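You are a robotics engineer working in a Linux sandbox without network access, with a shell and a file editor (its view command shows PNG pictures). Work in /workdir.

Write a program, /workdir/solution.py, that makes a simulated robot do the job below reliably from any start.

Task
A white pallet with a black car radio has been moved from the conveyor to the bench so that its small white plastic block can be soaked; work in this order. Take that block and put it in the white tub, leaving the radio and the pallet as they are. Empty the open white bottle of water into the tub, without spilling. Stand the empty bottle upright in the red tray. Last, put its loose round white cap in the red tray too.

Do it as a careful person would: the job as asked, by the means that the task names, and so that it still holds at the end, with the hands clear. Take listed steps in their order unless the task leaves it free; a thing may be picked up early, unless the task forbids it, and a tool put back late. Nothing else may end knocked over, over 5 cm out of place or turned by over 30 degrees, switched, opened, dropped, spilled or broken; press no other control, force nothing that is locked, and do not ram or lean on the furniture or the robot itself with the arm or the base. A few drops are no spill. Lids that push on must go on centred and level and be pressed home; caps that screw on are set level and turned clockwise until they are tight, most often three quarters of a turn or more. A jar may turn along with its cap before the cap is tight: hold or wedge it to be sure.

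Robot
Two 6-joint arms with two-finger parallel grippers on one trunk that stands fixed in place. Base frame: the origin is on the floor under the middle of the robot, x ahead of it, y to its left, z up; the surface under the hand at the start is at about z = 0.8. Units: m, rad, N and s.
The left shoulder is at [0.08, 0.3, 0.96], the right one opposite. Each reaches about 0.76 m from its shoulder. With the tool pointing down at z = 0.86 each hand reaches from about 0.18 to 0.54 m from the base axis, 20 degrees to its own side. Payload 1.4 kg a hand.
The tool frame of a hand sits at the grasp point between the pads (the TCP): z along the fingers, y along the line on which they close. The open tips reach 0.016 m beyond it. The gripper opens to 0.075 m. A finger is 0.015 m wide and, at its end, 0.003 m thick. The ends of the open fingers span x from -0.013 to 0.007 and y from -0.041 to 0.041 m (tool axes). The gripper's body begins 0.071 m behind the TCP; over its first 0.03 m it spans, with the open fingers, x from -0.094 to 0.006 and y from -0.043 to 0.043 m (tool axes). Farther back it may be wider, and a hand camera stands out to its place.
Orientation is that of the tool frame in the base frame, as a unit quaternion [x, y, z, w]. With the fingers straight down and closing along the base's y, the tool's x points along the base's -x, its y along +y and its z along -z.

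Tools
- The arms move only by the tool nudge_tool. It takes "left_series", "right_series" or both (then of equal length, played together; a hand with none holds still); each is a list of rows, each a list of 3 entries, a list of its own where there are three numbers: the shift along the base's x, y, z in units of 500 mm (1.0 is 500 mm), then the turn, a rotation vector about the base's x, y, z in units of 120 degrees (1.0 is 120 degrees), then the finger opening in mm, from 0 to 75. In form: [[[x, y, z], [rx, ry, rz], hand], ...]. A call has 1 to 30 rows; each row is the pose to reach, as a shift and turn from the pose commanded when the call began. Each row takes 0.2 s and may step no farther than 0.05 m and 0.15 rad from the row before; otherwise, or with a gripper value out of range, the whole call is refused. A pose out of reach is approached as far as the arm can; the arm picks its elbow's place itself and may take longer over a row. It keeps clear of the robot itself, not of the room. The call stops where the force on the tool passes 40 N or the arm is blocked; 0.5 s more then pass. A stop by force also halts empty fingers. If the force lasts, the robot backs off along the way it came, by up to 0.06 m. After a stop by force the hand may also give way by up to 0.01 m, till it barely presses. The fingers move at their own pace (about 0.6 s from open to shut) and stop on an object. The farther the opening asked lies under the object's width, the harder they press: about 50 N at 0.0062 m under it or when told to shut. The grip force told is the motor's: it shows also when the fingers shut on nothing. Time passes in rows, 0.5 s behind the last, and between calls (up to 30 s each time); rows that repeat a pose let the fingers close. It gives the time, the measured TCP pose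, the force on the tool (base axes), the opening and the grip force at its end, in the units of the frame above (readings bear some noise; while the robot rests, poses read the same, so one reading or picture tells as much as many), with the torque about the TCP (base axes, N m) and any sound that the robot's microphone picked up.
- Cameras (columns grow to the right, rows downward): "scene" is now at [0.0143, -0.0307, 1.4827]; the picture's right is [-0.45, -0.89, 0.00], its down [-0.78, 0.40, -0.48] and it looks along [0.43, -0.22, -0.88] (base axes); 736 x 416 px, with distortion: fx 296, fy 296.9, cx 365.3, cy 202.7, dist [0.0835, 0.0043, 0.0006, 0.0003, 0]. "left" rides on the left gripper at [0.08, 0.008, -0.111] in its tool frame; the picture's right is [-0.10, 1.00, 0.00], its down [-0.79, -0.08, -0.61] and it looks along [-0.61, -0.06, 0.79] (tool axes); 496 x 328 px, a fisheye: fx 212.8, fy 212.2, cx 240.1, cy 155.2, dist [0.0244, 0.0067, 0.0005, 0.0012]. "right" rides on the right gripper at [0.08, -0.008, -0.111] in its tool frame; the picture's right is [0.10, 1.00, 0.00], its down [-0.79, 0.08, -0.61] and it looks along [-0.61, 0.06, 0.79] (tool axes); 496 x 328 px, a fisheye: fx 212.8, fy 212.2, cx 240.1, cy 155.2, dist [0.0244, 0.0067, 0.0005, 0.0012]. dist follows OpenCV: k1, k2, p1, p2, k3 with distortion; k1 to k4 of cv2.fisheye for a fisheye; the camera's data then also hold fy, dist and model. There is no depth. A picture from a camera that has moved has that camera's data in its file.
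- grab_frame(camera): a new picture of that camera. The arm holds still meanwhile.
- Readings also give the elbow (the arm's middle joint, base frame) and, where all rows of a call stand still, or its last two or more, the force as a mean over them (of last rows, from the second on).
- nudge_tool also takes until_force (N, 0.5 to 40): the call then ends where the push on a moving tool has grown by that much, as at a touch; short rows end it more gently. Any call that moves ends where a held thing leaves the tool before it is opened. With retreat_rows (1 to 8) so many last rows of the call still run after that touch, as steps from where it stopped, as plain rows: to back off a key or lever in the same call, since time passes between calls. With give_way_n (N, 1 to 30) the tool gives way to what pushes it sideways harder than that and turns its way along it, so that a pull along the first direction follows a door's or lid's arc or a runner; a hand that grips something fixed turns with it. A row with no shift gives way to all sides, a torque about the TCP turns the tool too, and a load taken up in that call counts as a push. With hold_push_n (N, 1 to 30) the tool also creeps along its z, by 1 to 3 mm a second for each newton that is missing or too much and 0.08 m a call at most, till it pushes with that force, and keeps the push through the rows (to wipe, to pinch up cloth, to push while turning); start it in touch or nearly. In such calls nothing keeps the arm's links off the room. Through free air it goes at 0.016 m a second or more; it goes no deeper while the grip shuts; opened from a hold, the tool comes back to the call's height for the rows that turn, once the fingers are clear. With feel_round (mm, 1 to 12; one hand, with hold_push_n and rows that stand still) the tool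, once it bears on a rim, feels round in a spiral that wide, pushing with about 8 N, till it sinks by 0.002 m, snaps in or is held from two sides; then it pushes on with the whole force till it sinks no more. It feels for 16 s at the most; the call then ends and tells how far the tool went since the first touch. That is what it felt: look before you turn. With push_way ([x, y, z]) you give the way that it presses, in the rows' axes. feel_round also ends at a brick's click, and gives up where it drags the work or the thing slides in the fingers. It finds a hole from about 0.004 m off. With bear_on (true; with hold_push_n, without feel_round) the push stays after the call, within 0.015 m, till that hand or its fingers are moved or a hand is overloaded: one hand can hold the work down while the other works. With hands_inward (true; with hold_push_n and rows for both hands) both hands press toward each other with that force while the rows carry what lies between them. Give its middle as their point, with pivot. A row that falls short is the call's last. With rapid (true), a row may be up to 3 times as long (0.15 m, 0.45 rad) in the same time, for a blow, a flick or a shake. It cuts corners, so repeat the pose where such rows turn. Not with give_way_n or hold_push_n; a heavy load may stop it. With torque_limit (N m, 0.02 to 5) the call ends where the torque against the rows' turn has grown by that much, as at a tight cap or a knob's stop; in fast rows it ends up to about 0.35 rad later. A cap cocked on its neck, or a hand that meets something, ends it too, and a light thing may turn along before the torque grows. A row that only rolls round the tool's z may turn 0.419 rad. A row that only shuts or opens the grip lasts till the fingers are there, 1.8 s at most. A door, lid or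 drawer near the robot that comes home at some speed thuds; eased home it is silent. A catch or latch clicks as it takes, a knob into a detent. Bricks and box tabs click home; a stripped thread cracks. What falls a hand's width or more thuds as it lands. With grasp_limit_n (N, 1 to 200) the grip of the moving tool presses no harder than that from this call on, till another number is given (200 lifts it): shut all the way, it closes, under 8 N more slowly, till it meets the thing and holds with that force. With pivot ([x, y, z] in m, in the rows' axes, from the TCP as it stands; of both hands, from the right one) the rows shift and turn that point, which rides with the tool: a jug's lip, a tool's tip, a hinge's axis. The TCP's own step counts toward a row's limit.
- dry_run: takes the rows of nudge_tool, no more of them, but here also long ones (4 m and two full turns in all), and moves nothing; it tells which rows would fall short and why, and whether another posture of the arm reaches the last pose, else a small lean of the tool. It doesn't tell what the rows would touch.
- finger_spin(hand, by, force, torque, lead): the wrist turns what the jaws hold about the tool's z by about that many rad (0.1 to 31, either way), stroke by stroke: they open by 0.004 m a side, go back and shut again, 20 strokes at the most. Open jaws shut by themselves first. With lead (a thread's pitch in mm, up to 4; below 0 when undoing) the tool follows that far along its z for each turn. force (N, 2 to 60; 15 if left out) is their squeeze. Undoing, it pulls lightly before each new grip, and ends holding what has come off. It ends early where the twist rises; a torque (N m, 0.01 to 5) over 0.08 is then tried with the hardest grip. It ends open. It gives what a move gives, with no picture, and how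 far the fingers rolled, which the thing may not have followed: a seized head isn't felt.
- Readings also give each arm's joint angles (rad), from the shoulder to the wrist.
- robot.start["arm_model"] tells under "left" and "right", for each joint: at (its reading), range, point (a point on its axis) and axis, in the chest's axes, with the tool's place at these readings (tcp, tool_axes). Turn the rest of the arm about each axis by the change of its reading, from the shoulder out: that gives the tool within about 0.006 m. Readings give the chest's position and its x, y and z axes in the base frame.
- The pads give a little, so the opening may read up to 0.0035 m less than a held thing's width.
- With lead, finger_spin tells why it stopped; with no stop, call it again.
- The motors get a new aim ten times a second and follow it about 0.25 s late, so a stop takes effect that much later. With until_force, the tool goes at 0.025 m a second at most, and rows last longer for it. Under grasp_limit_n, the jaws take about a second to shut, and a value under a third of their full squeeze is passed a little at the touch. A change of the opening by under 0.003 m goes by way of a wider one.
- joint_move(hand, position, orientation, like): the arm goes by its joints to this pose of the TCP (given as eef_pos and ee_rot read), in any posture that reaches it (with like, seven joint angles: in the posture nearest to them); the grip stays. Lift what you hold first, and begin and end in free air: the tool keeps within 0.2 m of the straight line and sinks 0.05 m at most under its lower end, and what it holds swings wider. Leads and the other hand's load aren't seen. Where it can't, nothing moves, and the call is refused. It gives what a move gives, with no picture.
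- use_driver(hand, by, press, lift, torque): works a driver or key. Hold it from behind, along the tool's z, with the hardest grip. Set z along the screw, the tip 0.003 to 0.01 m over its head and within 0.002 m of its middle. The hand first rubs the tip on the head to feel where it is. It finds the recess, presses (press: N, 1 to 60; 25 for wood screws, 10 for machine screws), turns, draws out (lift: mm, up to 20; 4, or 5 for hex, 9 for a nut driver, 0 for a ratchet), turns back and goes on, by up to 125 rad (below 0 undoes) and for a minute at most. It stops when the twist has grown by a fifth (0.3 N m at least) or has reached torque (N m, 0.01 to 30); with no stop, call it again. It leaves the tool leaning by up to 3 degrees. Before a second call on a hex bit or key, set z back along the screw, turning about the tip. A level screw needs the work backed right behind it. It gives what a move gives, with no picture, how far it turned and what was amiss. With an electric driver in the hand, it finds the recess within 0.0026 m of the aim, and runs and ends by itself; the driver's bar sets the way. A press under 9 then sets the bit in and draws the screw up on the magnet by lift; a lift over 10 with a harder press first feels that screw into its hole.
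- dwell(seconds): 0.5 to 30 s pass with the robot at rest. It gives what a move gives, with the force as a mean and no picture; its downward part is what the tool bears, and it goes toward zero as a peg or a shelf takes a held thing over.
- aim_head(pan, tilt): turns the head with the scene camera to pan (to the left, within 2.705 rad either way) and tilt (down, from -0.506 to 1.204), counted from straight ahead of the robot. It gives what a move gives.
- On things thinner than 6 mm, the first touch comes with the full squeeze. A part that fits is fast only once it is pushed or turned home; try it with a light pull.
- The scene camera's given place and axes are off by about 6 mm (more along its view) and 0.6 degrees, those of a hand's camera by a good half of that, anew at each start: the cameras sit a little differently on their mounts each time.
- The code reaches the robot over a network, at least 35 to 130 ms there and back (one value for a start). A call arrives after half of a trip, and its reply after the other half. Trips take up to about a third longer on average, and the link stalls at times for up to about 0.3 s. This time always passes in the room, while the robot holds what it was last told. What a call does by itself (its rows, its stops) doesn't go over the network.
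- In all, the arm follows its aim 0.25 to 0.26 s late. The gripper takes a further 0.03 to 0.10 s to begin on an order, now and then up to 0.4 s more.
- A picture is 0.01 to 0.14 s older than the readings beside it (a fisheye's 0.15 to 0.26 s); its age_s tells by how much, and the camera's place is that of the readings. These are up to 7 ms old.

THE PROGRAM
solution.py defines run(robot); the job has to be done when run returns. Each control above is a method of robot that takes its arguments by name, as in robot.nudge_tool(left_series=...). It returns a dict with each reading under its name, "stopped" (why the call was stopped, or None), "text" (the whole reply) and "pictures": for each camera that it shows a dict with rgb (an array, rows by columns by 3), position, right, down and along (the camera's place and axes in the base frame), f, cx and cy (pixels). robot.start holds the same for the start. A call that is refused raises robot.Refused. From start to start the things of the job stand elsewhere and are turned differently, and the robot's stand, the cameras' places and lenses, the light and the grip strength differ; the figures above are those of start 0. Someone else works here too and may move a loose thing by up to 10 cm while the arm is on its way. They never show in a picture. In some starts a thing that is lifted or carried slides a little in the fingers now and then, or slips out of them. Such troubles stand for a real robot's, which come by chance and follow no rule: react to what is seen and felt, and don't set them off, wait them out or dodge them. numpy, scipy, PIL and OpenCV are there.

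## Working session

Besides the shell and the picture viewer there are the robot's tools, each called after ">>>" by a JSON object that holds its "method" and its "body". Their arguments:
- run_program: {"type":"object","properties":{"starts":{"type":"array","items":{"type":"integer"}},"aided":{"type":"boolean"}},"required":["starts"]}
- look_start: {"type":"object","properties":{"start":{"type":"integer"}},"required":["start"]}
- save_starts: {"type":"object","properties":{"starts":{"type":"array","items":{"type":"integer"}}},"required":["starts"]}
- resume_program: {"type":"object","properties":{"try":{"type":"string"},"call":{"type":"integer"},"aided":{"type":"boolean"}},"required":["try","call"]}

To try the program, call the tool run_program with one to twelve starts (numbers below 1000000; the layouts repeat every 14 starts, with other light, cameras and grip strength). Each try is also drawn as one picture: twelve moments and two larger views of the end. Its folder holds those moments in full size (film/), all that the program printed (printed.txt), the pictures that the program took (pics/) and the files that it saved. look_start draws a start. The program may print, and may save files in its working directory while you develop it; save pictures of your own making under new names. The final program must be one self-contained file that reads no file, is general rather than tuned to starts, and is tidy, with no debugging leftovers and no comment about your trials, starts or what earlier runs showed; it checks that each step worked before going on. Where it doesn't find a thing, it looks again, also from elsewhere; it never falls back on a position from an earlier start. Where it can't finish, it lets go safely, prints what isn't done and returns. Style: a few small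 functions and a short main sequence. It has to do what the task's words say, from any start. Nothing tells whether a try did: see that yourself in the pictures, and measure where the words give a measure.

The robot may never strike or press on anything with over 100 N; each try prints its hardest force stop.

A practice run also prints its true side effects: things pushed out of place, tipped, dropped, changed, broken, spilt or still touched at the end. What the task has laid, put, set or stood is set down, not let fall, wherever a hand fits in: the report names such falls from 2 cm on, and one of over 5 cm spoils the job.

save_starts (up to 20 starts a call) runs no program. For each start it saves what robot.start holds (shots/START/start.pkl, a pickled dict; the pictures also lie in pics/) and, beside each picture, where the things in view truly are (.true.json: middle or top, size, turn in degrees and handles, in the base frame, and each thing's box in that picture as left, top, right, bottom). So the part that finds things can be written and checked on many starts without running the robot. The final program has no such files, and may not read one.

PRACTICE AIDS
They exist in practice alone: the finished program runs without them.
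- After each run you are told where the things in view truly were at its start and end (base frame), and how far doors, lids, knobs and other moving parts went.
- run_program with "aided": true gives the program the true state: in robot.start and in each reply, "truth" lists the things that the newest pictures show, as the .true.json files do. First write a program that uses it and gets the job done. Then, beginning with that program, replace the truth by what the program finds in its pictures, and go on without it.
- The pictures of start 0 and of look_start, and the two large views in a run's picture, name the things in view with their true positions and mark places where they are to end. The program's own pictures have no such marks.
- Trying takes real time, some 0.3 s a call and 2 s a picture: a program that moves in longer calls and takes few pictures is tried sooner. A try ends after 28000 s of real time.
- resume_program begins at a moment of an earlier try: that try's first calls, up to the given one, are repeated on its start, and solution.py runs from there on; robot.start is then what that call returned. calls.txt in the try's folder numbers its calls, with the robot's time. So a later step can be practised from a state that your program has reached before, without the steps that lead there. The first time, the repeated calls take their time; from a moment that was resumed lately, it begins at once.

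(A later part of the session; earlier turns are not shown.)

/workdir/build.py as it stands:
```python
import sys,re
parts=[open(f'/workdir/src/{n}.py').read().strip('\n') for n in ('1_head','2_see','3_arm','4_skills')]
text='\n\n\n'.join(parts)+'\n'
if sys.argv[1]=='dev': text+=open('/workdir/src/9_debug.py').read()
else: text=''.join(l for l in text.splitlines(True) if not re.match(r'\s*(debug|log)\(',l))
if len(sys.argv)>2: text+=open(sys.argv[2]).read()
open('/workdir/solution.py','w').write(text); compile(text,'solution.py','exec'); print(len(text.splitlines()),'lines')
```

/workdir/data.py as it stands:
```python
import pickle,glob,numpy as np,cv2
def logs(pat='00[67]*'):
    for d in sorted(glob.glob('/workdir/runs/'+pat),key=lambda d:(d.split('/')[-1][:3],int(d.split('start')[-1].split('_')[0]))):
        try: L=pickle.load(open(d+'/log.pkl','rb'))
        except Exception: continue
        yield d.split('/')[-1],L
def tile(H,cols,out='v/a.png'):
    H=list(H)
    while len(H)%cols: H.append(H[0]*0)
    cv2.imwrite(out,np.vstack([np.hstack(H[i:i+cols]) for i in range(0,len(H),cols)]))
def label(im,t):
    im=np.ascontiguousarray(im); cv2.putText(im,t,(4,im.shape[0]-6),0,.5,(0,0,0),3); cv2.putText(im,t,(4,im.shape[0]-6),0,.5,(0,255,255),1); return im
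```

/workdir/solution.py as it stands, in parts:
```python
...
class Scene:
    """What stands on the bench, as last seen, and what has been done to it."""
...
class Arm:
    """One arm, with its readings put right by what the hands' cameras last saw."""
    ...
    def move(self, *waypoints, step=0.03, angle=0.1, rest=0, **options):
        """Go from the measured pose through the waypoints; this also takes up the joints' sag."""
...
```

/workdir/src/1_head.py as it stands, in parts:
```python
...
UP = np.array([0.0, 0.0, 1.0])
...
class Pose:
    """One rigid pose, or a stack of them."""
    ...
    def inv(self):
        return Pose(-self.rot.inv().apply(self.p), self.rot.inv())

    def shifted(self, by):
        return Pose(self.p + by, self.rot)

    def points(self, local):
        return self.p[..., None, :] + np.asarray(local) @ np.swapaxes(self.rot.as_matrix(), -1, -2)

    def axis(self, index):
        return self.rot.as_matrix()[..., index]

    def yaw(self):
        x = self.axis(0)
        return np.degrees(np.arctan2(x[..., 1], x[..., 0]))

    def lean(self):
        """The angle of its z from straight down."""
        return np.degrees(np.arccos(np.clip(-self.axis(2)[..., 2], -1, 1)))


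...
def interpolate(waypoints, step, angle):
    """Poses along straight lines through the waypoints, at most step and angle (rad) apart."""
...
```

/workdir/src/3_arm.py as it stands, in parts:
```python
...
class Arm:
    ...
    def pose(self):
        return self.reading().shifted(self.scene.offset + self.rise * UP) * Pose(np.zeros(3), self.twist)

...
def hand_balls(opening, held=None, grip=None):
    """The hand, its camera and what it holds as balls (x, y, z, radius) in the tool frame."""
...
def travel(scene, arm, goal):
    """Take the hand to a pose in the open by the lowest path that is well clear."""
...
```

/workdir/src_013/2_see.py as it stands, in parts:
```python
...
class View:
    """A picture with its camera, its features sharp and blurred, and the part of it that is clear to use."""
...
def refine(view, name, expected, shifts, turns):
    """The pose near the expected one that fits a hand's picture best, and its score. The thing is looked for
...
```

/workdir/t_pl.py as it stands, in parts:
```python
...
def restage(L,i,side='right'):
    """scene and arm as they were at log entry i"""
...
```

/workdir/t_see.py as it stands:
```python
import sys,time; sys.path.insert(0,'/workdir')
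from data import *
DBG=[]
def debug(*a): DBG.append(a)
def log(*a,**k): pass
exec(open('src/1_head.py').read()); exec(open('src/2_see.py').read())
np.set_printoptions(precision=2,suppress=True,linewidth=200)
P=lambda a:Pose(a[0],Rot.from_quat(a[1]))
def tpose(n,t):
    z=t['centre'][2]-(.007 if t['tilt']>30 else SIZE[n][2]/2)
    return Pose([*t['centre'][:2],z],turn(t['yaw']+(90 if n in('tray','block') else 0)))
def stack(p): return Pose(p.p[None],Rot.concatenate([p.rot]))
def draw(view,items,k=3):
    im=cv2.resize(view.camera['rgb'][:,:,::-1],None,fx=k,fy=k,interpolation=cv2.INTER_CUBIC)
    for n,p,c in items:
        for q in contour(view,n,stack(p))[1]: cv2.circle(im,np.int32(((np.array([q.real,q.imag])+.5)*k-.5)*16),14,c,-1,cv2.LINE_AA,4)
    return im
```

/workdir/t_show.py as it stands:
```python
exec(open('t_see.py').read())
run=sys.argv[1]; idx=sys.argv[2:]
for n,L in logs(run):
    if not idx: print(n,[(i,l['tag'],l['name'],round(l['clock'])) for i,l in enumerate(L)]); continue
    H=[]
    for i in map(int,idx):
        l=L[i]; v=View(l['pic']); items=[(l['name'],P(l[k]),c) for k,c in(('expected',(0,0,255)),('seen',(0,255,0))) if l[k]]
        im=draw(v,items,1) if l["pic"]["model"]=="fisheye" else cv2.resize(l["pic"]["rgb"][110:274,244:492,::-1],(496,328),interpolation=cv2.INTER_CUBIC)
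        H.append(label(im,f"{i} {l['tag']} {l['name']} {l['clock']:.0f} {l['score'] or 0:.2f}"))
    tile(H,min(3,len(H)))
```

```bash
cd /workdir && python3 t_show.py 014_start54 18 19 20 21 22 23; grep -n "" runs/014_start54/debug.txt | sed -n '/\[16[0-9]\.[0-9]\] held/,/\[197.*STATE/p' | cut -c1-220; echo; sed -n '/\[9[0-9]\.[0-9]\] closed/,/\[11[0-9].*pour/p' runs/014_start53/debug.txt | cut -c1-260
```

```text
72:  [165.3] held 1.05 [ 1.6 -0.1  1.1] [ 0.321 -0.17  -0.072]
73:  [165.3] sight tray 1.21 change [ 8.8 -5.1 10.5] offset [-5.8 -5.9 11.9] twist [ 0.187 -1.132  0.941]
74:  [169.0] held 1.05 [-1.183  0.836  0.061] [0.314 0.873 0.066]
75:  [169.0] sight tray 1.26 change [-1.9 -0.1  2.2] offset [-7.7 -6.  14.1] twist [ 0.693 -0.898  1.006]
76:  [169.0] stand [0.01, 0.009, 0.015, 0.015]
77:  [169.0] travel [0.05  0.038 0.038] [ 0.386 -0.317  1.   ]
78:  [182.3] stage [ 1.497  1.217 -0.688]
79:  [183.7] stage [1.297 0.317 0.412]
80:  [183.7] foot [ 0.415 -0.23   0.824] [1.297 0.317 0.412]
81:  [183.7] held 0.47 [ 5.4  2.3 25.1] [ 0.777 -0.238 -0.083]
82:  [183.7] entry 0.95 [  1.1  14.1 -12. ]
83:  [187.7] stage [-3.5 -3.1 -2.7]
84:  [188.8] stage [2.5 1.1 5. ]
85:  [188.8] foot [ 0.418 -0.206  0.806] [2.5 1.1 5. ]
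86:  [192.0] travel [0.041 0.041 0.05 ] [ 0.342 -0.364  1.   ]
87:  [194.3] TRUTH bottle [0.42, -0.212, 0.878] -> [0.394, -0.245, 0.834] 90
88:  [196.3] STATE 106
89:  [197.3] search tub 1.02 [ 0.486 -0.044  0.165]
90:  [197.3] search bottle 0.61 [ 0.5 -0.  -8.8]
91:  [197.3] search tray 0.69 [ 0.4 -0.3 71.9]
92:  [197.3] search cap 1.22 [ 0.4  0.1 -2.7]
93:  [197.3] search block 0.9 [ 0.4 -0.2 75.9]
94:  [197.3] survey {'tub': (array([ 0.486, -0.044]), 0), 'bottle': (array([ 0.452, -0.019]), -9), 'tray': (array([ 0.422, -0.251]), 72), 'cap': (array([0.398, 0.057]), -3), 'block': (array([ 0.431, -0.195]), 76)} shade 
95:  [197.3] take bottle right merit 0.03 heading 10 lean 62
96:  [197.3] travel [0.05  0.049 0.05 ] [ 0.329 -0.283  0.995]
97:  [210.0] sight bottle 0.4 change [ 50.   34.2 -17.4] offset [ 43.4  42.2 -15.3] twist [0.7 0.7 3.9]
98:  [210.0] TROUBLE the bottle is not where it was
99:  [215.0] travel [0.05  0.049 0.05 ] [ 0.304 -0.315  1.037]
100:  [219.9] STATE 117
101:  [221.0] search tub 1.03 [ 0.486 -0.044  0.117]
102:  [221.0] search bottle 0.61 [ 0.5 -0.   2.5]
103:  [221.0] search tray 0.64 [ 0.4 -0.2 82. ]
104:  [221.0] search cap 1.22 [0.4 0.1 8.7]
105:  [221.0] search block 0.9 [ 0.4 -0.2 76.1]
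106:  [221.0] survey {'tub': (array([ 0.486, -0.044]), 0), 'bottle': (array([ 0.451, -0.019]), 2), 'tray': (array([ 0.422, -0.25 ]), 82), 'cap': (array([0.398, 0.057]), 9), 'block': (array([ 0.431, -0.196]), 76)} shade 0
107:  [221.0] take bottle right merit 0.03 heading 10 lean 62
108:  [221.0] travel [0.05  0.049 0.05 ] [ 0.327 -0.281  0.994]
109:  [234.9] sight bottle 0.29 change [ 53.4  31.8 -19.1] offset [ 46.7  39.9 -17. ] twist [-3.3  0.5  0.7]
110:  [234.9] TROUBLE the bottle is not where it was
111:  [240.2] travel [0.05  0.049 0.05 ] [ 0.304 -0.315  1.036]
112:  [245.1] STATE 128
113:  [246.2] search tub 1.02 [ 0.486 -0.044  0.215]
114:  [246.2] search bottle 0.61 [ 0.5 -0.  -7.1]
115:  [246.2] search tray 0.62 [ 0.4 -0.3 75.4]
116:  [246.2] search cap 1.22 [ 0.4  0.1 -2.2]
117:  [246.2] search block 0.89 [ 0.4 -0.2 76.3]
118:  [246.2] survey {'tub': (array([ 0.486, -0.044]), 0), 'bottle': (array([ 0.452, -0.018]), -7), 'tray': (array([ 0.423, -0.251]), 75), 'cap': (array([0.398, 0.057]), -2), 'block': (array([ 0.431, -0.196]), 76)} shade
119:  [246.2] take bottle right merit 0.03 heading 10 lean 62
120:  [246.2] travel [0.05  0.049 0.05 ] [ 0.329 -0.281  0.995]
121:  [260.5] sight bottle 0.25 change [ -1.5  23.9 -19. ] offset [ -8.1  32.  -16.9] twist [-1.028  0.725  0.947]
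122:  [260.5] TROUBLE the bottle is not where it was
123:  [265.8] travel [0.05  0.049 0.05 ] [ 0.304 -0.315  1.037]
124:  [270.7] STATE 139
125:  [271.8] search tub 1.02 [ 0.486 -0.044  0.141]
126:  [271.8] search bottle 0.62 [ 0.5 -0.   3.9]
127:  [271.8] search tray 0.58 [ 0.4 -0.2 72.9]
128:  [271.8] search cap 1.22 [0.4 0.1 6.7]
129:  [271.8] search block 0.89 [ 0.4 -0.2 75.9]
130:  [271.8] survey {'tub': (array([ 0.486, -0.044]), 0), 'bottle': (array([ 0.451, -0.019]), 4), 'tray': (array([ 0.424, -0.249]), 73), 'cap': (array([0.398, 0.057]), 7), 'block': (array([ 0.431, -0.196]), 76)} shade 0
131:  [271.8] take bottle right merit 0.03 heading 10 lean 62
132:  [271.8] travel [0.05  0.049 0.05 ] [ 0.328 -0.281  0.994]
133:  [286.0] sight bottle 0.31 change [ 51.5  34.5 -18.3] offset [ 44.8  42.6 -16.2] twist [1.5 1.5 3.3]
134:  [286.0] TROUBLE the bottle is not where it was
135:  [291.1] travel [0.05  0.049 0.05 ] [ 0.303 -0.315  1.037]
136:  [296.1] STATE 150
137:  [297.2] search tub 1.03 [ 0.486 -0.044  0.174]
138:  [297.2] search bottle 0.62 [ 0.5 -0.   3.9]
139:  [297.2] search tray 0.92 [ 0.4 -0.2 71.8]
140:  [297.2] search cap 1.22 [ 0.4  0.1 -2.2]
141:  [297.2] search block 0.9 [ 0.4 -0.2 76.5]
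142:  [297.2] survey {'tub': (array([ 0.486, -0.044]), 0), 'bottle': (array([ 0.451, -0.019]), 4), 'tray': (array([ 0.418, -0.249]), 72), 'cap': (array([0.398, 0.057]), -2), 'block': (array([ 0.431, -0.196]), 77)} shade 
143:  [297.2] take bottle right merit 0.03 heading 10 lean 62
144:  [297.2] travel [0.05  0.049 0.05 ] [ 0.328 -0.282  0.995]
145:  [311.3] sight bottle 0.27 change [  0.6  24.3 -19.2] offset [ -6.   32.3 -17.1] twist [-3.5  0.8  4.1]
146:  [311.3] TROUBLE the bottle is not where it was
147:  [316.5] travel [0.05  0.049 0.05 ] [ 0.305 -0.315  1.037]
148:  [321.4] STATE 161
149:  [322.5] search tub 1.02 [ 0.486 -0.044  0.113]
150:  [322.5] search bottle 0.62 [ 0.5 -0.   2.1]
151:  [322.5] search tray 1.16 [ 0.4 -0.2 76.5]
152:  [322.5] search cap 1.21 [ 0.4  0.1 -1.6]
153:  [322.5] search block 0.89 [ 0.4 -0.2 76.7]
154:  [322.5] survey {'tub': (array([ 0.486, -0.044]), 0), 'bottle': (array([ 0.451, -0.019]), 2), 'tray': (array([ 0.415, -0.247]), 76), 'cap': (array([0.398, 0.057]), -2), 'block': (array([ 0.431, -0.196]), 77)} shade 
155:  [322.5] take bottle right merit 0.03 heading 10 lean 62
156:  [322.5] travel [0.05  0.049 0.05 ] [ 0.327 -0.282  0.996]
157:  [336.6] sight bottle 0.3 change [ 53.7  29.9 -18.9] offset [ 47.1  37.9 -16.8] twist [-2.5  1.8  0.6]
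158:  [336.6] TROUBLE the bottle is not where it was
159:  [341.8] travel [0.05  0.049 0.05 ] [ 0.305 -0.315  1.036]
160:  [346.7] STATE 172
161:  [347.8] search tub 1.03 [ 0.487 -0.044  0.122]
162:  [347.8] search bottle 0.62 [ 0.5 -0.   3.9]
163:  [347.8] search tray 1.0 [ 0.4 -0.3 74.5]
164:  [347.8] search cap 1.22 [ 0.4  0.1 -3.9]
165:  [347.8] search block 0.89 [ 0.4 -0.2 76.4]
166:  [347.8] survey {'tub': (array([ 0.487, -0.044]), 0), 'bottle': (array([ 0.451, -0.018]), 4), 'tray': (array([ 0.414, -0.253]), 75), 'cap': (array([0.398, 0.057]), -4), 'block': (array([ 0.431, -0.196]), 76)} shade 
167:  [347.8] take bottle right merit 0.03 heading 10 lean 62
168:  [347.8] travel [0.05  0.049 0.05 ] [ 0.329 -0.281  0.995]
169:  [361.8] sight bottle 0.3 change [ 46.4  31.5 -20. ] offset [ 39.8  39.5 -17.9] twist [0.2 0.5 1.5]
170:  [361.8] TROUBLE the bottle is not where it was
171:  [366.9] travel [0.05  0.049 0.05 ] [ 0.304 -0.315  1.036]
172:  [371.8] STATE 183
173:  [372.9] search tub 1.02 [ 0.487 -0.044  0.146]
174:  [372.9] search bottle 0.61 [ 0.5 -0.   2.1]
175:  [372.9] search tray 0.86 [ 0.4 -0.2 72.2]
176:  [372.9] search cap 1.22 [0.4 0.1 7.8]
177:  [372.9] search block 0.89 [ 0.4 -0.2 76.4]
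178:  [372.9] survey {'tub': (array([ 0.487, -0.044]), 0), 'bottle': (array([ 0.451, -0.019]), 2), 'tray': (array([ 0.419, -0.249]), 72), 'cap': (array([0.398, 0.057]), 8), 'block': (array([ 0.431, -0.196]), 76)} shade 0
179:  [372.9] take bottle right merit 0.03 heading 10 lean 62
180:  [372.9] travel [0.05  0.049 0.05 ] [ 0.328 -0.283  0.995]
181:  [386.6] sight bottle 0.3 change [ 53.8  35.6 -19.7] offset [ 47.1  43.7 -17.6] twist [1.2 0.6 4.3]
182:  [386.6] TROUBLE the bottle is not where it was
183:  [391.7] travel [0.05  0.049 0.05 ] [ 0.305 -0.315  1.036]
184:  [396.6] STATE 194
185:  [397.6] search tub 1.02 [ 0.487 -0.044  0.148]
186:  [397.6] search bottle 0.61 [ 0.5 -0.   2.4]
187:  [397.6] search tray 0.99 [ 0.4 -0.3 77.4]
188:  [397.6] search cap 1.22 [0.4 0.1 8.8]
189:  [397.6] search block 0.89 [ 0.4 -0.2 76.3]
190:  [397.6] survey {'tub': (array([ 0.487, -0.044]), 0), 'bottle': (array([ 0.451, -0.018]), 2), 'tray': (array([ 0.409, -0.25 ]), 77), 'cap': (array([0.398, 0.057]), 9), 'block': (array([ 0.431, -0.196]), 76)} shade 0
191:  [397.6] take bottle right merit 0.03 heading 10 lean 62
192:  [397.6] travel [0.05  0.049 0.05 ] [ 0.328 -0.282  0.995]
193:  [411.2] sight bottle 0.29 change [ 52.   33.3 -19.4] offset [ 45.4  41.4 -17.3] twist [-2.4  0.3  2.3]
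194:  [411.2] TROUBLE the bottle is not where it was
195:  [416.3] travel [0.05  0.049 0.05 ] [ 0.305 -0.314  1.036]
196:  [421.2] STATE 205
197:  [422.3] search tub 1.02 [ 0.487 -0.044  0.156]
198:  [422.3] search bottle 0.61 [ 0.5 -0.   3.9]
199:  [422.3] search tray 0.89 [ 0.4 -0.3 78.3]
200:  [422.3] search cap 1.21 [ 0.398  0.057 -1.247]
201:  [422.3] search block 0.89 [ 0.4 -0.2 76. ]
202:  [422.3] survey {'tub': (array([ 0.487, -0.044]), 0), 'bottle': (array([ 0.452, -0.019]), 4), 'tray': (array([ 0.418, -0.251]), 78), 'cap': (array([0.398, 0.057]), -1), 'block': (array([ 0.431, -0.195]), 76)} shade 

  [97.6] closed [-0.7  0.6 -7.5] 0.0592
  [99.0] nudge_tool ['right hand out of reach, approached as far as the arm can: row 4 (row 4: the arm is stretched; short by 0.014 m and 0.0 rad)']
  [99.0] reach [-12.3  -3.6 -76.3]
  [100.2] nudge_tool ['right hand out of reach, approached as far as the arm can: row 3 (row 3: the arm is stretched; short by 0.008 m and 0.0 rad)']
  [100.2] reach [ -4.   -1.4 -16.4]
  [100.9] nudge_tool ['right hand out of reach, approached as far as the arm can: row 1 (row 1: the arm is stretched; short by 0.008 m and 0.0 rad)']
  [100.9] reach [ -5.1  -1.3 -11. ]
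  [101.7] TRUTH bottle [0.685, -0.047, 0.888] -> [0.684, -0.047, 0.877] 9
  [101.7] nudge_tool ['right hand out of reach, approached as far as the arm can: row 1 (row 1: the arm is stretched; short by 0.011 m and 0.0 rad)']
  [101.7] reach [ -4.5  -1.2 -16.9]
  [101.7] look 80.0 35 -1 0.26 0.028973920475537582
  [101.7] travel [0.03 0.03 0.05] [ 0.465 -0.054  1.06 ]
  [104.0] TRUTH block [0.58, -0.034, 0.813] -> [0.565, -0.034, 0.813] 0
  [104.0] TRUTH tub [0.57, -0.03, 0.82] -> [0.547, -0.028, 0.82] 0
  [104.0] reach [  3.2   4.2 -11.9]
  [106.4] reach [-2.6 -6.2 15.4]
  [111.1] held 1.09 [ 2.1 -0.3  1.8] [-0.362 -0.249 -0.075]
  [111.1] sight tub 0.96 change [23.7 -9.2 -5.7] offset [ 10.4 -21.6   4.5] twist [-0.4 -4.9 -3.2]
  [115.6] held 1.08 [-3.6 -0.7  1.4] [ 0.5  2.7 -0.2]
  [115.6] sight tub 0.9 change [ 3.7  0.7 -3. ] offset [ 14.1 -20.9   1.5] twist [-1.4 -4.9 -3. ]
  [115.6] pour [120. 120. 120. 120. 120. 120. 120. 120. 120. 120.] [-25 -25 -25 -25 -25 -25 -25 -25 -25 -25] [0.15 0.12 0.11 0.1  0.1  0.1  0.1  0.1  0.1  0.1 ] [25.4 26.8 28.1 27.8 28.3 28.4 28.5 28.5 28.1 26.4] 0.025370486553412563
```

View /workdir/v/a.png

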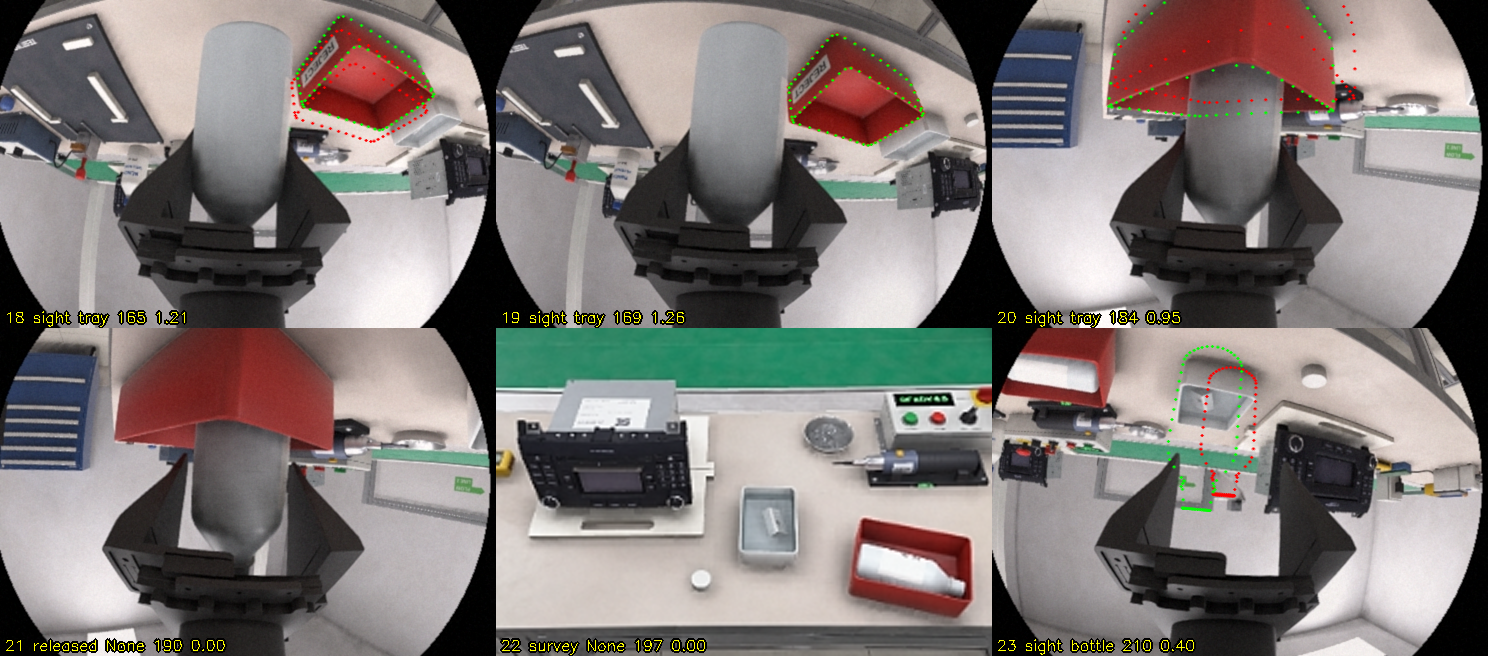

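```bash
cd /workdir && ls runs/014_start54/pics | sed -n '1,6p' ; ls runs/014_start54/pics | wc -l; sed -n 94,108p runs/014_start54/calls.txt | cut -c1-330; ls runs/014_start54/film
```

```text
000_left.json
000_left.png
000_right.json
000_right.png
000_scene.json
000_scene.png
106
94 177.7 s nudge_tool
95 179.6 s nudge_tool
96 180.6 s nudge_tool
97 182.3 s nudge_tool
98 183.7 s nudge_tool
99 183.8 s grab_frame
100 187.7 s nudge_tool
101 188.8 s nudge_tool
102 190.2 s nudge_tool
103 190.2 s grab_frame
104 192.0 s nudge_tool
105 194.3 s nudge_tool
106 196.3 s nudge_tool
107 197.3 s aim_head
108 197.4 s grab_frame
00_0s.png
01_25s.png
02_63s.png
03_87s.png
04_116s.png
05_137s.png
06_188s.png
07_221s.png
08_272s.png
09_323s.png
10_398s.png
11_422s.png
```

```bash
cd /workdir && ls runs/014_start54/pics | grep png | tr '\n' ' '; python3 - <<'EOF'
exec(open('t_see.py').read())
np.set_printoptions(precision=1,suppress=True)
for n,L in logs('01[1-4]*'):
    for i,l in enumerate(L):
        if l['tag']=='released' and L[i-1]['held']=='bottle':
            v=View(l['pic']); v.clear=np.float32(l['clear']); h=P(l['hand']); pr=L[i-1]; g=P(pr['grip'])
            t=l['truth']; b=t['bottle']; tr=tpose('tray',t['tray'])
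            rel=tr.inv().points([b['centre']])[0]*1000
            # lateral place of the bottle between the fingers from the picture
            sc,seen=refine(v,'bottle',h*g,[.012,.012,.003],[2,2,1])
            print(n,'bottle in tray',rel[:2],'tilt',b['tilt'],'w %.1f'%(l['width']*1000),'fit %.2f'%sc,'grip-level offset',(h.inv()*seen).points([[0,0,.08]])[0]*1000,'lean %.0f'%h.lean())
EOF
```

```text
000_left.png 000_right.png 000_scene.png 005_scene.png 011_left.png 014_left.png 017_left.png 027_left.png 030_left.png 036_left.png 045_scene.png 050_right.png 053_right.png 055_right.png 058_right.png 060_right.png 073_right.png 083_right.png 090_scene.png 097_scene.png 106_scene.png 111_right.png 113_right.png 121_right.png 126_right.png 131_scene.png 136_right.png 138_right.png 144_scene.png 149_right.png 151_right.png 156_scene.png 161_right.png 163_right.png 168_scene.png 172_right.png 175_right.png 180_scene.png 184_right.png 187_right.png 192_scene.png 196_right.png 199_right.png 204_scene.png 208_right.png 210_right.png 216_scene.png 220_right.png 222_right.png 228_scene.png 232_right.png 234_right.png 240_scene.png 011_start16 bottle in tray [-18.6  21.4] tilt 0 w 75.0 fit -0.24 grip-level offset [ 3.8 -2.1 12.3] lean 64
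011_start17 bottle in tray [-47.   7.] tilt 0 w 75.0 fit 0.31 grip-level offset [10.5  1.4  1. ] lean 54
011_start18 bottle in tray [-39.5 -13. ] tilt 0 w 75.0 fit 0.70 grip-level offset [14.8 -0.5  3.3] lean 53
011_start19 bottle in tray [-46.   -6.4] tilt 0 w 74.9 fit 0.66 grip-level offset [ 5.4 -1.2  6.9] lean 59
011_start20 bottle in tray [-45.4   4.8] tilt 0 w 75.0 fit -0.26 grip-level offset [-6.2 -1.9 15.2] lean 73
011_start21 bottle in tray [33.2 14.3] tilt 0 w 75.1 fit -0.35 grip-level offset [ 1.5  0.7 -1.2] lean 71
012_start22 bottle in tray [-35.8  -5.9] tilt 0 w 75.0 fit 0.46 grip-level offset [44.7 -1.8 14.9] lean 63
012_start23 bottle in tray [-44.8  21.3] tilt 0 w 74.7 fit 0.65 grip-level offset [17.5  3.1  8.1] lean 60
012_start24 bottle in tray [-39.7   2.4] tilt 0 w 75.0 fit -0.32 grip-level offset [ 1.5 -3.4  5. ] lean 69
012_start26 bottle in tray [44.6  2.9] tilt 0 w 74.9 fit 0.02 grip-level offset [8.1 5.7 0.5] lean 68
012_start27 bottle in tray [41.7 -2.2] tilt 0 w 75.0 fit 0.45 grip-level offset [11.9 -0.   0.2] lean 52
012_start30 bottle in tray [35.  15.7] tilt 0 w 74.9 fit 0.04 grip-level offset [17.8  1.  13.8] lean 56
012_start34 bottle in tray [26.2  6. ] tilt 0 w 75.0 fit -0.25 grip-level offset [ 3.  -1.7  5.6] lean 68
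013_start28 bottle in tray [-46.6  -0.8] tilt 0 w 75.0 fit -0.24 grip-level offset [ 1.7 -0.6 -0.1] lean 69
013_start29 bottle in tray [42.3 -3.8] tilt 0 w 75.1 fit 0.20 grip-level offset [7.4 1.4 1.9] lean 62
013_start38 bottle in tray [-47.2 -10.1] tilt 0 w 74.8 fit -0.02 grip-level offset [ 4.5 -0.2  2.1] lean 67
013_start44 bottle in tray [-27.8  19.5] tilt 0 w 74.8 fit 0.58 grip-level offset [20.2 -3.3 -5.6] lean 60
013_start48 bottle in tray [36.7 -1.1] tilt 0 w 75.0 fit -0.05 grip-level offset [ 9.2  0.7 -0.7] lean 63
014_start52 bottle in tray [-46.3   1. ] tilt 0 w 74.9 fit 0.83 grip-level offset [8.8 0.6 4.7] lean 48
014_start53 bottle in tray [-38.3 -12.3] tilt 0 w 75.0 fit 0.01 grip-level offset [-15.6  -0.5  -4.2] lean 64
014_start54 bottle in tray [37.6  2.2] tilt 0 w 75.0 fit -0.12 grip-level offset [-10.3  -0.5   5.3] lean 58
014_start56 bottle in tray [-30.5  -0.2] tilt 0 w 74.8 fit -0.18 grip-level offset [-10.1  -0.8   4.4] lean 55
014_start59 bottle in tray [-39.  13.] tilt 0 w 75.0 fit 0.34 grip-level offset [-5.7 -0.3 -4.5] lean 50
014_start63 bottle in tray [33.7 -5.8] tilt 0 w 75.0 fit -0.14 grip-level offset [-9.5  0.2 -5. ] lean 55
```

```bash
cd /workdir && cat > t_54.py <<'EOF'
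exec(open('t_pl.py').read().split('if __name__')[0])
for n,L in logs('014_start54'):
    l=L[21]; h=P(l['hand']); print('hand',h.p,'heading',(h*P(L[20]['grip'])).yaw(),'lean',h.lean(),'axis',h.axis(2), l['truth']['bottle'])
    S,B=restage(L,21); B.held=None
    B.pose=lambda:B.at.shifted(S.offset+B.rise*UP)*Pose(np.zeros(3),B.twist)
    B.at=B.at.shifted(.03*UP-.07*h.axis(2)); W=[B.pose()]
    B.reach=lambda g,**k:W.append(g)
    travel(S,B,B.parking); print([w.p for w in W])
    path=interpolate(W,.01,.05); balls=hand_balls(.075); b=h*P(L[20]['grip'])
    for k in range(0,16):
        q=path[k].points(balls[:,:3])-b.p; r=np.interp(q[:,2],[0,.098,.108,.119,.125,.148,.17],[.03,.03,.027,.018,.0145,.0145,-.02])
        d=np.hypot(q[:,0],q[:,1])-r-balls[:,3]; print(k,path[k].p,'%.0f'%(1000*d.min()),balls[d.argmin()])
EOF
python3 t_54.py; grep -o '"position.*' runs/014_start54/pics/126_right.json | head -c 300
```

```text
hand [ 0.419 -0.208  0.881] heading -59.98970289408937 lean 58.12659113728651 axis [ 0.434 -0.73  -0.528] {'name': 'rinse water bottle', 'centre': [0.42, -0.212, 0.878], 'size': [0.06, 0.06, 0.148], 'yaw': 55.0, 'tilt': 0, 'foot_top_z': [0.804, 0.952]}
[array([ 0.388, -0.157,  0.948]), array([ 0.342, -0.363,  1.001]), array([ 0.3 , -0.55,  1.05])]
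0 [ 0.386 -0.167  0.95 ] 29 [-0.009  0.04   0.013  0.003]
1 [ 0.384 -0.176  0.953] 20 [-0.009  0.04   0.013  0.003]
2 [ 0.382 -0.185  0.955] 15 [-0.009  0.04   0.013  0.003]
3 [ 0.38  -0.195  0.958] 7 [0.003 0.04  0.013 0.003]
4 [ 0.378 -0.204  0.96 ] -2 [0.003 0.04  0.013 0.003]
5 [ 0.376 -0.213  0.962] -10 [0.003 0.04  0.013 0.003]
6 [ 0.374 -0.223  0.965] -7 [0.003 0.04  0.013 0.003]
7 [ 0.371 -0.232  0.967] 4 [0.003 0.04  0.013 0.003]
8 [ 0.369 -0.241  0.97 ] 17 [0.003 0.04  0.013 0.003]
9 [ 0.367 -0.251  0.972] 26 [-0.06   0.049 -0.052  0.013]
10 [ 0.365 -0.26   0.975] 33 [-0.033  0.049 -0.052  0.013]
11 [ 0.363 -0.27   0.977] 40 [-0.033  0.049 -0.052  0.013]
12 [ 0.361 -0.279  0.979] 47 [-0.033  0.049 -0.052  0.013]
13 [ 0.359 -0.288  0.982] 54 [-0.006  0.049 -0.052  0.013]
14 [ 0.357 -0.298  0.984] 61 [-0.006  0.049 -0.052  0.013]
15 [ 0.355 -0.307  0.987] 68 [ 0.002  0.059 -0.06   0.004]
"position": [0.3499, -0.1033, 0.8691], "right": [0.8286, 0.547, -0.1189], "down": [0.0444, 0.1477, 0.988], "along": [0.5581, -0.8239, 0.0981], "f": 212.8, "cx": 240.1, "cy": 155.2, "fy": 212.2, "dist": [0.0244, 0.0067, 0.0005, 0.0012], "model": "fisheye", "age_s": 0.217}
```

```bash
cd /workdir && ls runs/014_start53/film runs/014_start59/film; awk '$2>94 && $2<112' runs/014_start53/calls.txt; grep -n "TRUTH\|reach\|closed" runs/014_start53/debug.txt | sed -n 1,24p | cut -c1-140; grep "pour\|entry" runs/014_start59/debug.txt | cut -c1-400; python3 t_show.py 014_start59 14 15 16 17 18 19
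```

```text
runs/014_start53/film:
00_0s.png
01_19s.png
02_42s.png
03_61s.png
04_85s.png
05_104s.png
06_136s.png
07_145s.png
08_173s.png
09_212s.png
10_250s.png
11_267s.png

runs/014_start59/film:
00_0s.png
01_19s.png
02_41s.png
03_61s.png
04_80s.png
05_103s.png
06_130s.png
07_151s.png
08_171s.png
09_204s.png
10_244s.png
11_258s.png
50 95.0 s nudge_tool
51 95.1 s grab_frame
52 97.6 s nudge_tool
53 99.0 s nudge_tool
54 100.2 s nudge_tool
55 100.9 s nudge_tool
56 101.7 s nudge_tool
57 104.0 s nudge_tool
58 104.8 s nudge_tool
59 106.4 s nudge_tool
60 107.2 s nudge_tool
61 108.5 s nudge_tool
62 110.1 s nudge_tool
63 111.1 s nudge_tool
64 111.1 s grab_frame
16:  [30.9] reach [-0.9  1.1  2.7]
17:  [31.7] reach [-0.8  1.8 -3.2]
18:  [32.5] reach [ 0.894  0.379 -0.531]
19:  [34.5] closed [ 0.994  0.979 -0.731] 0.0493
30:  [56.5] TRUTH block [0.584, -0.032, 0.817] -> [0.58, -0.034, 0.813] 0
31:  [58.3] reach [ 2.3 -0.5 14.4]
46:  [95.0] reach [ 0.666  1.422 -0.893]
47:  [97.6] closed [-0.7  0.6 -7.5] 0.0592
48:  [99.0] nudge_tool ['right hand out of reach, approached as far as the arm can: row 4 (row 4: the arm is stretched; short by 0.014 m and
49:  [99.0] reach [-12.3  -3.6 -76.3]
50:  [100.2] nudge_tool ['right hand out of reach, approached as far as the arm can: row 3 (row 3: the arm is stretched; short by 0.008 m an
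51:  [100.2] reach [ -4.   -1.4 -16.4]
52:  [100.9] nudge_tool ['right hand out of reach, approached as far as the arm can: row 1 (row 1: the arm is stretched; short by 0.008 m an
53:  [100.9] reach [ -5.1  -1.3 -11. ]
54:  [101.7] TRUTH bottle [0.685, -0.047, 0.888] -> [0.684, -0.047, 0.877] 9
55:  [101.7] nudge_tool ['right hand out of reach, approached as far as the arm can: row 1 (row 1: the arm is stretched; short by 0.011 m an
56:  [101.7] reach [ -4.5  -1.2 -16.9]
59:  [104.0] TRUTH block [0.58, -0.034, 0.813] -> [0.565, -0.034, 0.813] 0
60:  [104.0] TRUTH tub [0.57, -0.03, 0.82] -> [0.547, -0.028, 0.82] 0
61:  [104.0] reach [  3.2   4.2 -11.9]
62:  [106.4] reach [-2.6 -6.2 15.4]
71:  [128.3] reach [ 2.5  0.2 -3.5]
73:  [158.9] reach [ 0.1  2.6 13. ]
109:  [236.8] reach [ 2.6 -2.2  0.4]
  [107.9] pour [-170. -170. -170. -170. -170. -170. -170. -170. -170. -170.] [-75 -75 -75 -75 -75 -75 -75 -75 -75 -75] [0.16 0.14 0.12 0.12 0.12 0.12 0.14 0.15 0.17 0.19] [27.6 27.6 25.6 27.5 26.9 26.2 25.4 22.4 23.7 22.3] 0.022324658808618794
  [123.0] entry 0.99 [ 8.2 -1.8  0.1]
  [189.4] entry 1.22 [-0.2 11.7  6.2]
```

View /workdir/v/a.png

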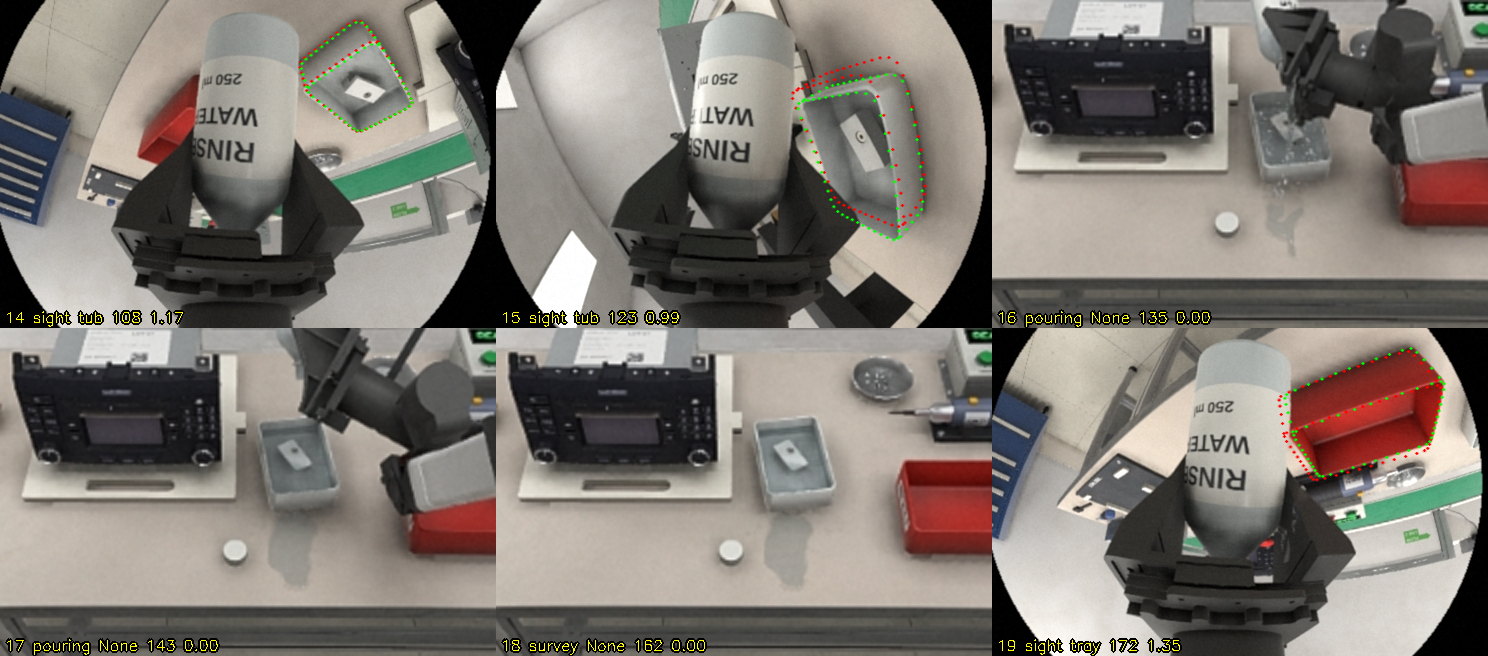

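```bash
cd /workdir && cat resume.py; cp solution.py solution_014.py; cat > x_lift.py <<'EOF'

def run(robot):
    scene=Scene(); arm=Arm.__new__(Arm); arm.robot,arm.scene,arm.side,arm.sign=robot,scene,'right',-1
    arm.reply,arm.opening,arm.rise,arm.twist,arm.held=robot.start,0,0.0,Rot.identity(),None
    def tell():
        r=arm.reply; b=[t for t in r.get('truth',[]) if t['name']=='rinse water bottle']
        print(r['clock'],arm.pose().p,'lean %.1f'%arm.pose().lean(),r['right_joint angles'],r['right_contact_force'],b and (b[0]['centre'],b[0]['tilt']),list(r['pictures']))
    tell(); goal=arm.pose().shifted(.08*UP)
    for k in range(4):
        arm.move(goal,step=.015); tell()
    print(arm.reply['text'])
EOF
python3 build.py dev x_lift.py
```

```text
import sys,pickle,subprocess
S=pickle.load(open(f'/workdir/runs/{sys.argv[1]}/states.pkl','rb')); print(list(S))
if len(sys.argv)>2:
    extra=open(sys.argv[3]).read() if len(sys.argv)>3 else ''
    open('/workdir/_extra.py','w').write(f'\nRESUME={S[int(sys.argv[2])]!r}\nCALLS[0]={sys.argv[2]}\n'+extra)
    subprocess.run(['python3','build.py','dev','_extra.py'])
996 lines
```

>>> {"method": "resume_program", "body": {"try": "014_start53", "call": 52, "aided": true}}

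```text
start 53: the program ran to its end; ended at 102 s after 4 calls; force stops 0; side effects: water bottle is still touched; picture: runs/015_start53/film.png
truly, at the start (base frame, m): small white edge block middle [0.522, 0.192, 0.809], turned -90.0 degrees; sponge tub middle [0.57, -0.03, 0.82], turned 0.0 degrees; rinse water bottle middle [0.696, -0.045, 0.874], turned 45.0 degrees; reject tray top [0.489, -0.266, 0.804], turned 17.0 degrees; lid middle [0.45, 0.06, 0.808], turned -90.0 degrees; reject tray middle [0.489, -0.266, 0.827], turned 17.0 degrees; radio volume knob middle [0.57, 0.298, 0.855], turned to 0.0 degrees (shut 0.0, open 270.0); radio test key middle [0.58, 0.287, 0.888], slid to -0.0 (shut 0.0, open 0.001); radio lower left soft key middle [0.577, 0.261, 0.881], slid to -0.0 (shut 0.0, open 0.001); radio mute key middle [0.582, 0.306, 0.888], slid to -0.0 (shut 0.0, open 0.001); radio disc key middle [0.582, 0.287, 0.904], slid to -0.0 (shut 0.0, open 0.001); radio upper left soft key middle [0.58, 0.261, 0.902], slid to -0.0 (shut 0.0, open 0.001); radio aux key middle [0.584, 0.306, 0.904], slid to -0.0 (shut 0.0, open 0.001); radio am key middle [0.584, 0.287, 0.92], slid to -0.0 (shut 0.0, open 0.001); radio fm key middle [0.586, 0.306, 0.92], slid to -0.0 (shut 0.0, open 0.001); radio back key middle [0.571, 0.226, 0.844], slid to -0.0 (shut 0.0, open 0.001)
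truly, at the end (base frame, m): small white edge block middle [0.58, -0.034, 0.813], turned -163.0 degrees; sponge tub middle [0.57, -0.03, 0.82], turned 0.0 degrees; rinse water bottle middle [0.686, -0.046, 0.883], turned 45.0 degrees; reject tray top [0.489, -0.266, 0.804], turned 17.0 degrees; lid middle [0.45, 0.06, 0.808], turned -90.0 degrees; reject tray middle [0.489, -0.266, 0.827], turned 17.0 degrees; pan head screw middle [0.753, -0.144, 0.807], turned 9.0 degrees; screwdriver bit middle [0.667, -0.182, 0.831], turned to -0.0 degrees (shut 0.0, open 360.0); pan head screw middle [0.744, -0.157, 0.807], turned -62.0 degrees; pan head screw middle [0.755, -0.158, 0.807], turned 155.0 degrees; pan head screw middle [0.769, -0.147, 0.807], turned 61.0 degrees; pan head screw middle [0.741, -0.169, 0.807], turned 137.0 degrees; pan head screw middle [0.766, -0.157, 0.807], turned -68.0 degrees; steel screw dish middle [0.755, -0.165, 0.809], turned -90.0 degrees; pan head screw middle [0.752, -0.171, 0.807], turned 19.0 degrees; pan head screw middle [0.765, -0.169, 0.807], turned 142.0 degrees
truly, parts that move: radio volume knob turns from 0 (shut) to 270 (open) degrees: 0 at the start, 0 to 0 on the way, 0 at the end; radio test key slides from 0 (shut) to 1 (open) mm: -0 at the start, -0 to -0 on the way, -0 at the end; radio lower left soft key slides from 0 (shut) to 1 (open) mm: -0 at the start, -0 to -0 on the way, -0 at the end; radio mute key slides from 0 (shut) to 1 (open) mm: -0 at the start, -0 to -0 on the way, -0 at the end; radio disc key slides from 0 (shut) to 1 (open) mm: -0 at the start, -0 to -0 on the way, -0 at the end; radio upper left soft key slides from 0 (shut) to 1 (open) mm: -0 at the start, -0 to -0 on the way, -0 at the end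; radio aux key slides from 0 (shut) to 1 (open) mm: -0 at the start, -0 to -0 on the way, -0 at the end; radio am key slides from 0 (shut) to 1 (open) mm: -0 at the start, -0 to -0 on the way, -0 at the end
97.6 [ 0.703 -0.041  0.856] lean 60.3 [0.283, 1.307, 0.0, 0.543, 0.325, 1.061, -0.326] [0.1, 0.2, -1.5] ([0.695, -0.044, 0.874], 0) []
99.0 [ 0.691 -0.045  0.86 ] lean 55.9 [0.284, 1.37, 0.0, 0.344, 0.553, 1.066, -0.326] [8.6, 1.6, -4.3] ([0.692, -0.045, 0.902], 2) []
100.2 [ 0.699 -0.043  0.918] lean 60.5 [0.284, 1.318, 0.0, 0.278, 0.572, 1.066, -0.325] [-2.7, -1.6, -0.2] ([0.691, -0.045, 0.911], 3) []
100.9 [ 0.701 -0.042  0.928] lean 61.4 [0.284, 1.302, 0.0, 0.281, 0.565, 1.066, -0.326] [-3.5, -1.4, 0.7] ([0.688, -0.046, 0.89], 6) []
101.7 [ 0.693 -0.044  0.901] lean 58.2 [0.284, 1.325, 0.0, 0.302, 0.59, 1.066, -0.326] [-4.6, -2.0, -2.2] ([0.685, -0.047, 0.881], 8) []
clock: 101.7
left_eef_pos: [0.3022, 0.5433, 1.0676]
left_ee_rot: [-0.352, 0.861, 0.145, 0.337]
left_contact_force: [0.9, -1.5, -1.7]
left_torque: [0.08, 0.02, -0.02]
left_width: 0.059
left_gripper_force: 0.0
left_joint angles: [-0.782, -0.209, 0.0, 1.799, 0.799, 1.58, -0.01]
left_elbow: [0.035, 0.275, 1.2179]
right_eef_pos: [0.6934, -0.044, 0.9013]
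right_ee_rot: [-0.367, 0.793, 0.214, 0.437]
right_contact_force: [-4.6, -2.0, -2.2]
right_torque: [0.08, -0.12, 0.02]
right_width: 0.0592
right_gripper_force: 34.2
right_joint angles: [0.284, 1.325, 0.0, 0.302, 0.59, 1.066, -0.326]
right_elbow: [0.325, -0.2229, 1.0241]
right hand out of reach, approached as far as the arm can: row 1 (row 1: the arm is stretched; short by 0.008 m and 0.017 rad)
right joints allow a turn about the tool's z of: [0.0, -0.175]
chest position: [-0.0, -0.0003, 0.96]
chest axes: [[1.0, 0.0, -0.0001], [0.0, 1.0, 0.0], [0.0001, 0.0, 1.0]]
head pan, tilt: [0.0, 0.949]
```

```bash
cd /workdir && python3 - <<'EOF'
s=open('x_lift.py').read().replace("    print(arm.reply['text'])\n","""    for k in range(8):
        arm.reply=robot.dwell(seconds=.5+.03*k); tell()
    arm.move(arm.pose().shifted([-.05,-.015,.03]),step=.01); tell()
    for k in range(3):
        arm.reply=robot.dwell(seconds=.5); tell()
""")
open('x_lift.py','w').write(s)
EOF
python3 build.py dev x_lift.py; grep "sight bottle" runs/014_start53/debug.txt | cut -c1-200
```

```text
1000 lines
  [81.5] sight bottle 0.78 change [ -2.2 -12.4  11.7] offset [-7.3 -5.6 11.7] twist [ 0.9 -0.3  1.8]
  [84.5] sight bottle 0.82 change [-1.6 -1.8 -1.3] offset [-8.9 -7.4 10.4] twist [ 0.8 -1.2  1.5]
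  [88.1] sight bottle 0.91 change [-2.9 -3.8  0.7] offset [-11.8 -11.2  11.1] twist [ 0.583 -1.146  1.085]
  [91.2] sight bottle 0.85 change [-1.475 -1.206 -0.931] offset [-13.3 -12.4  10.2] twist [ 0.479 -1.041  1.191]
```

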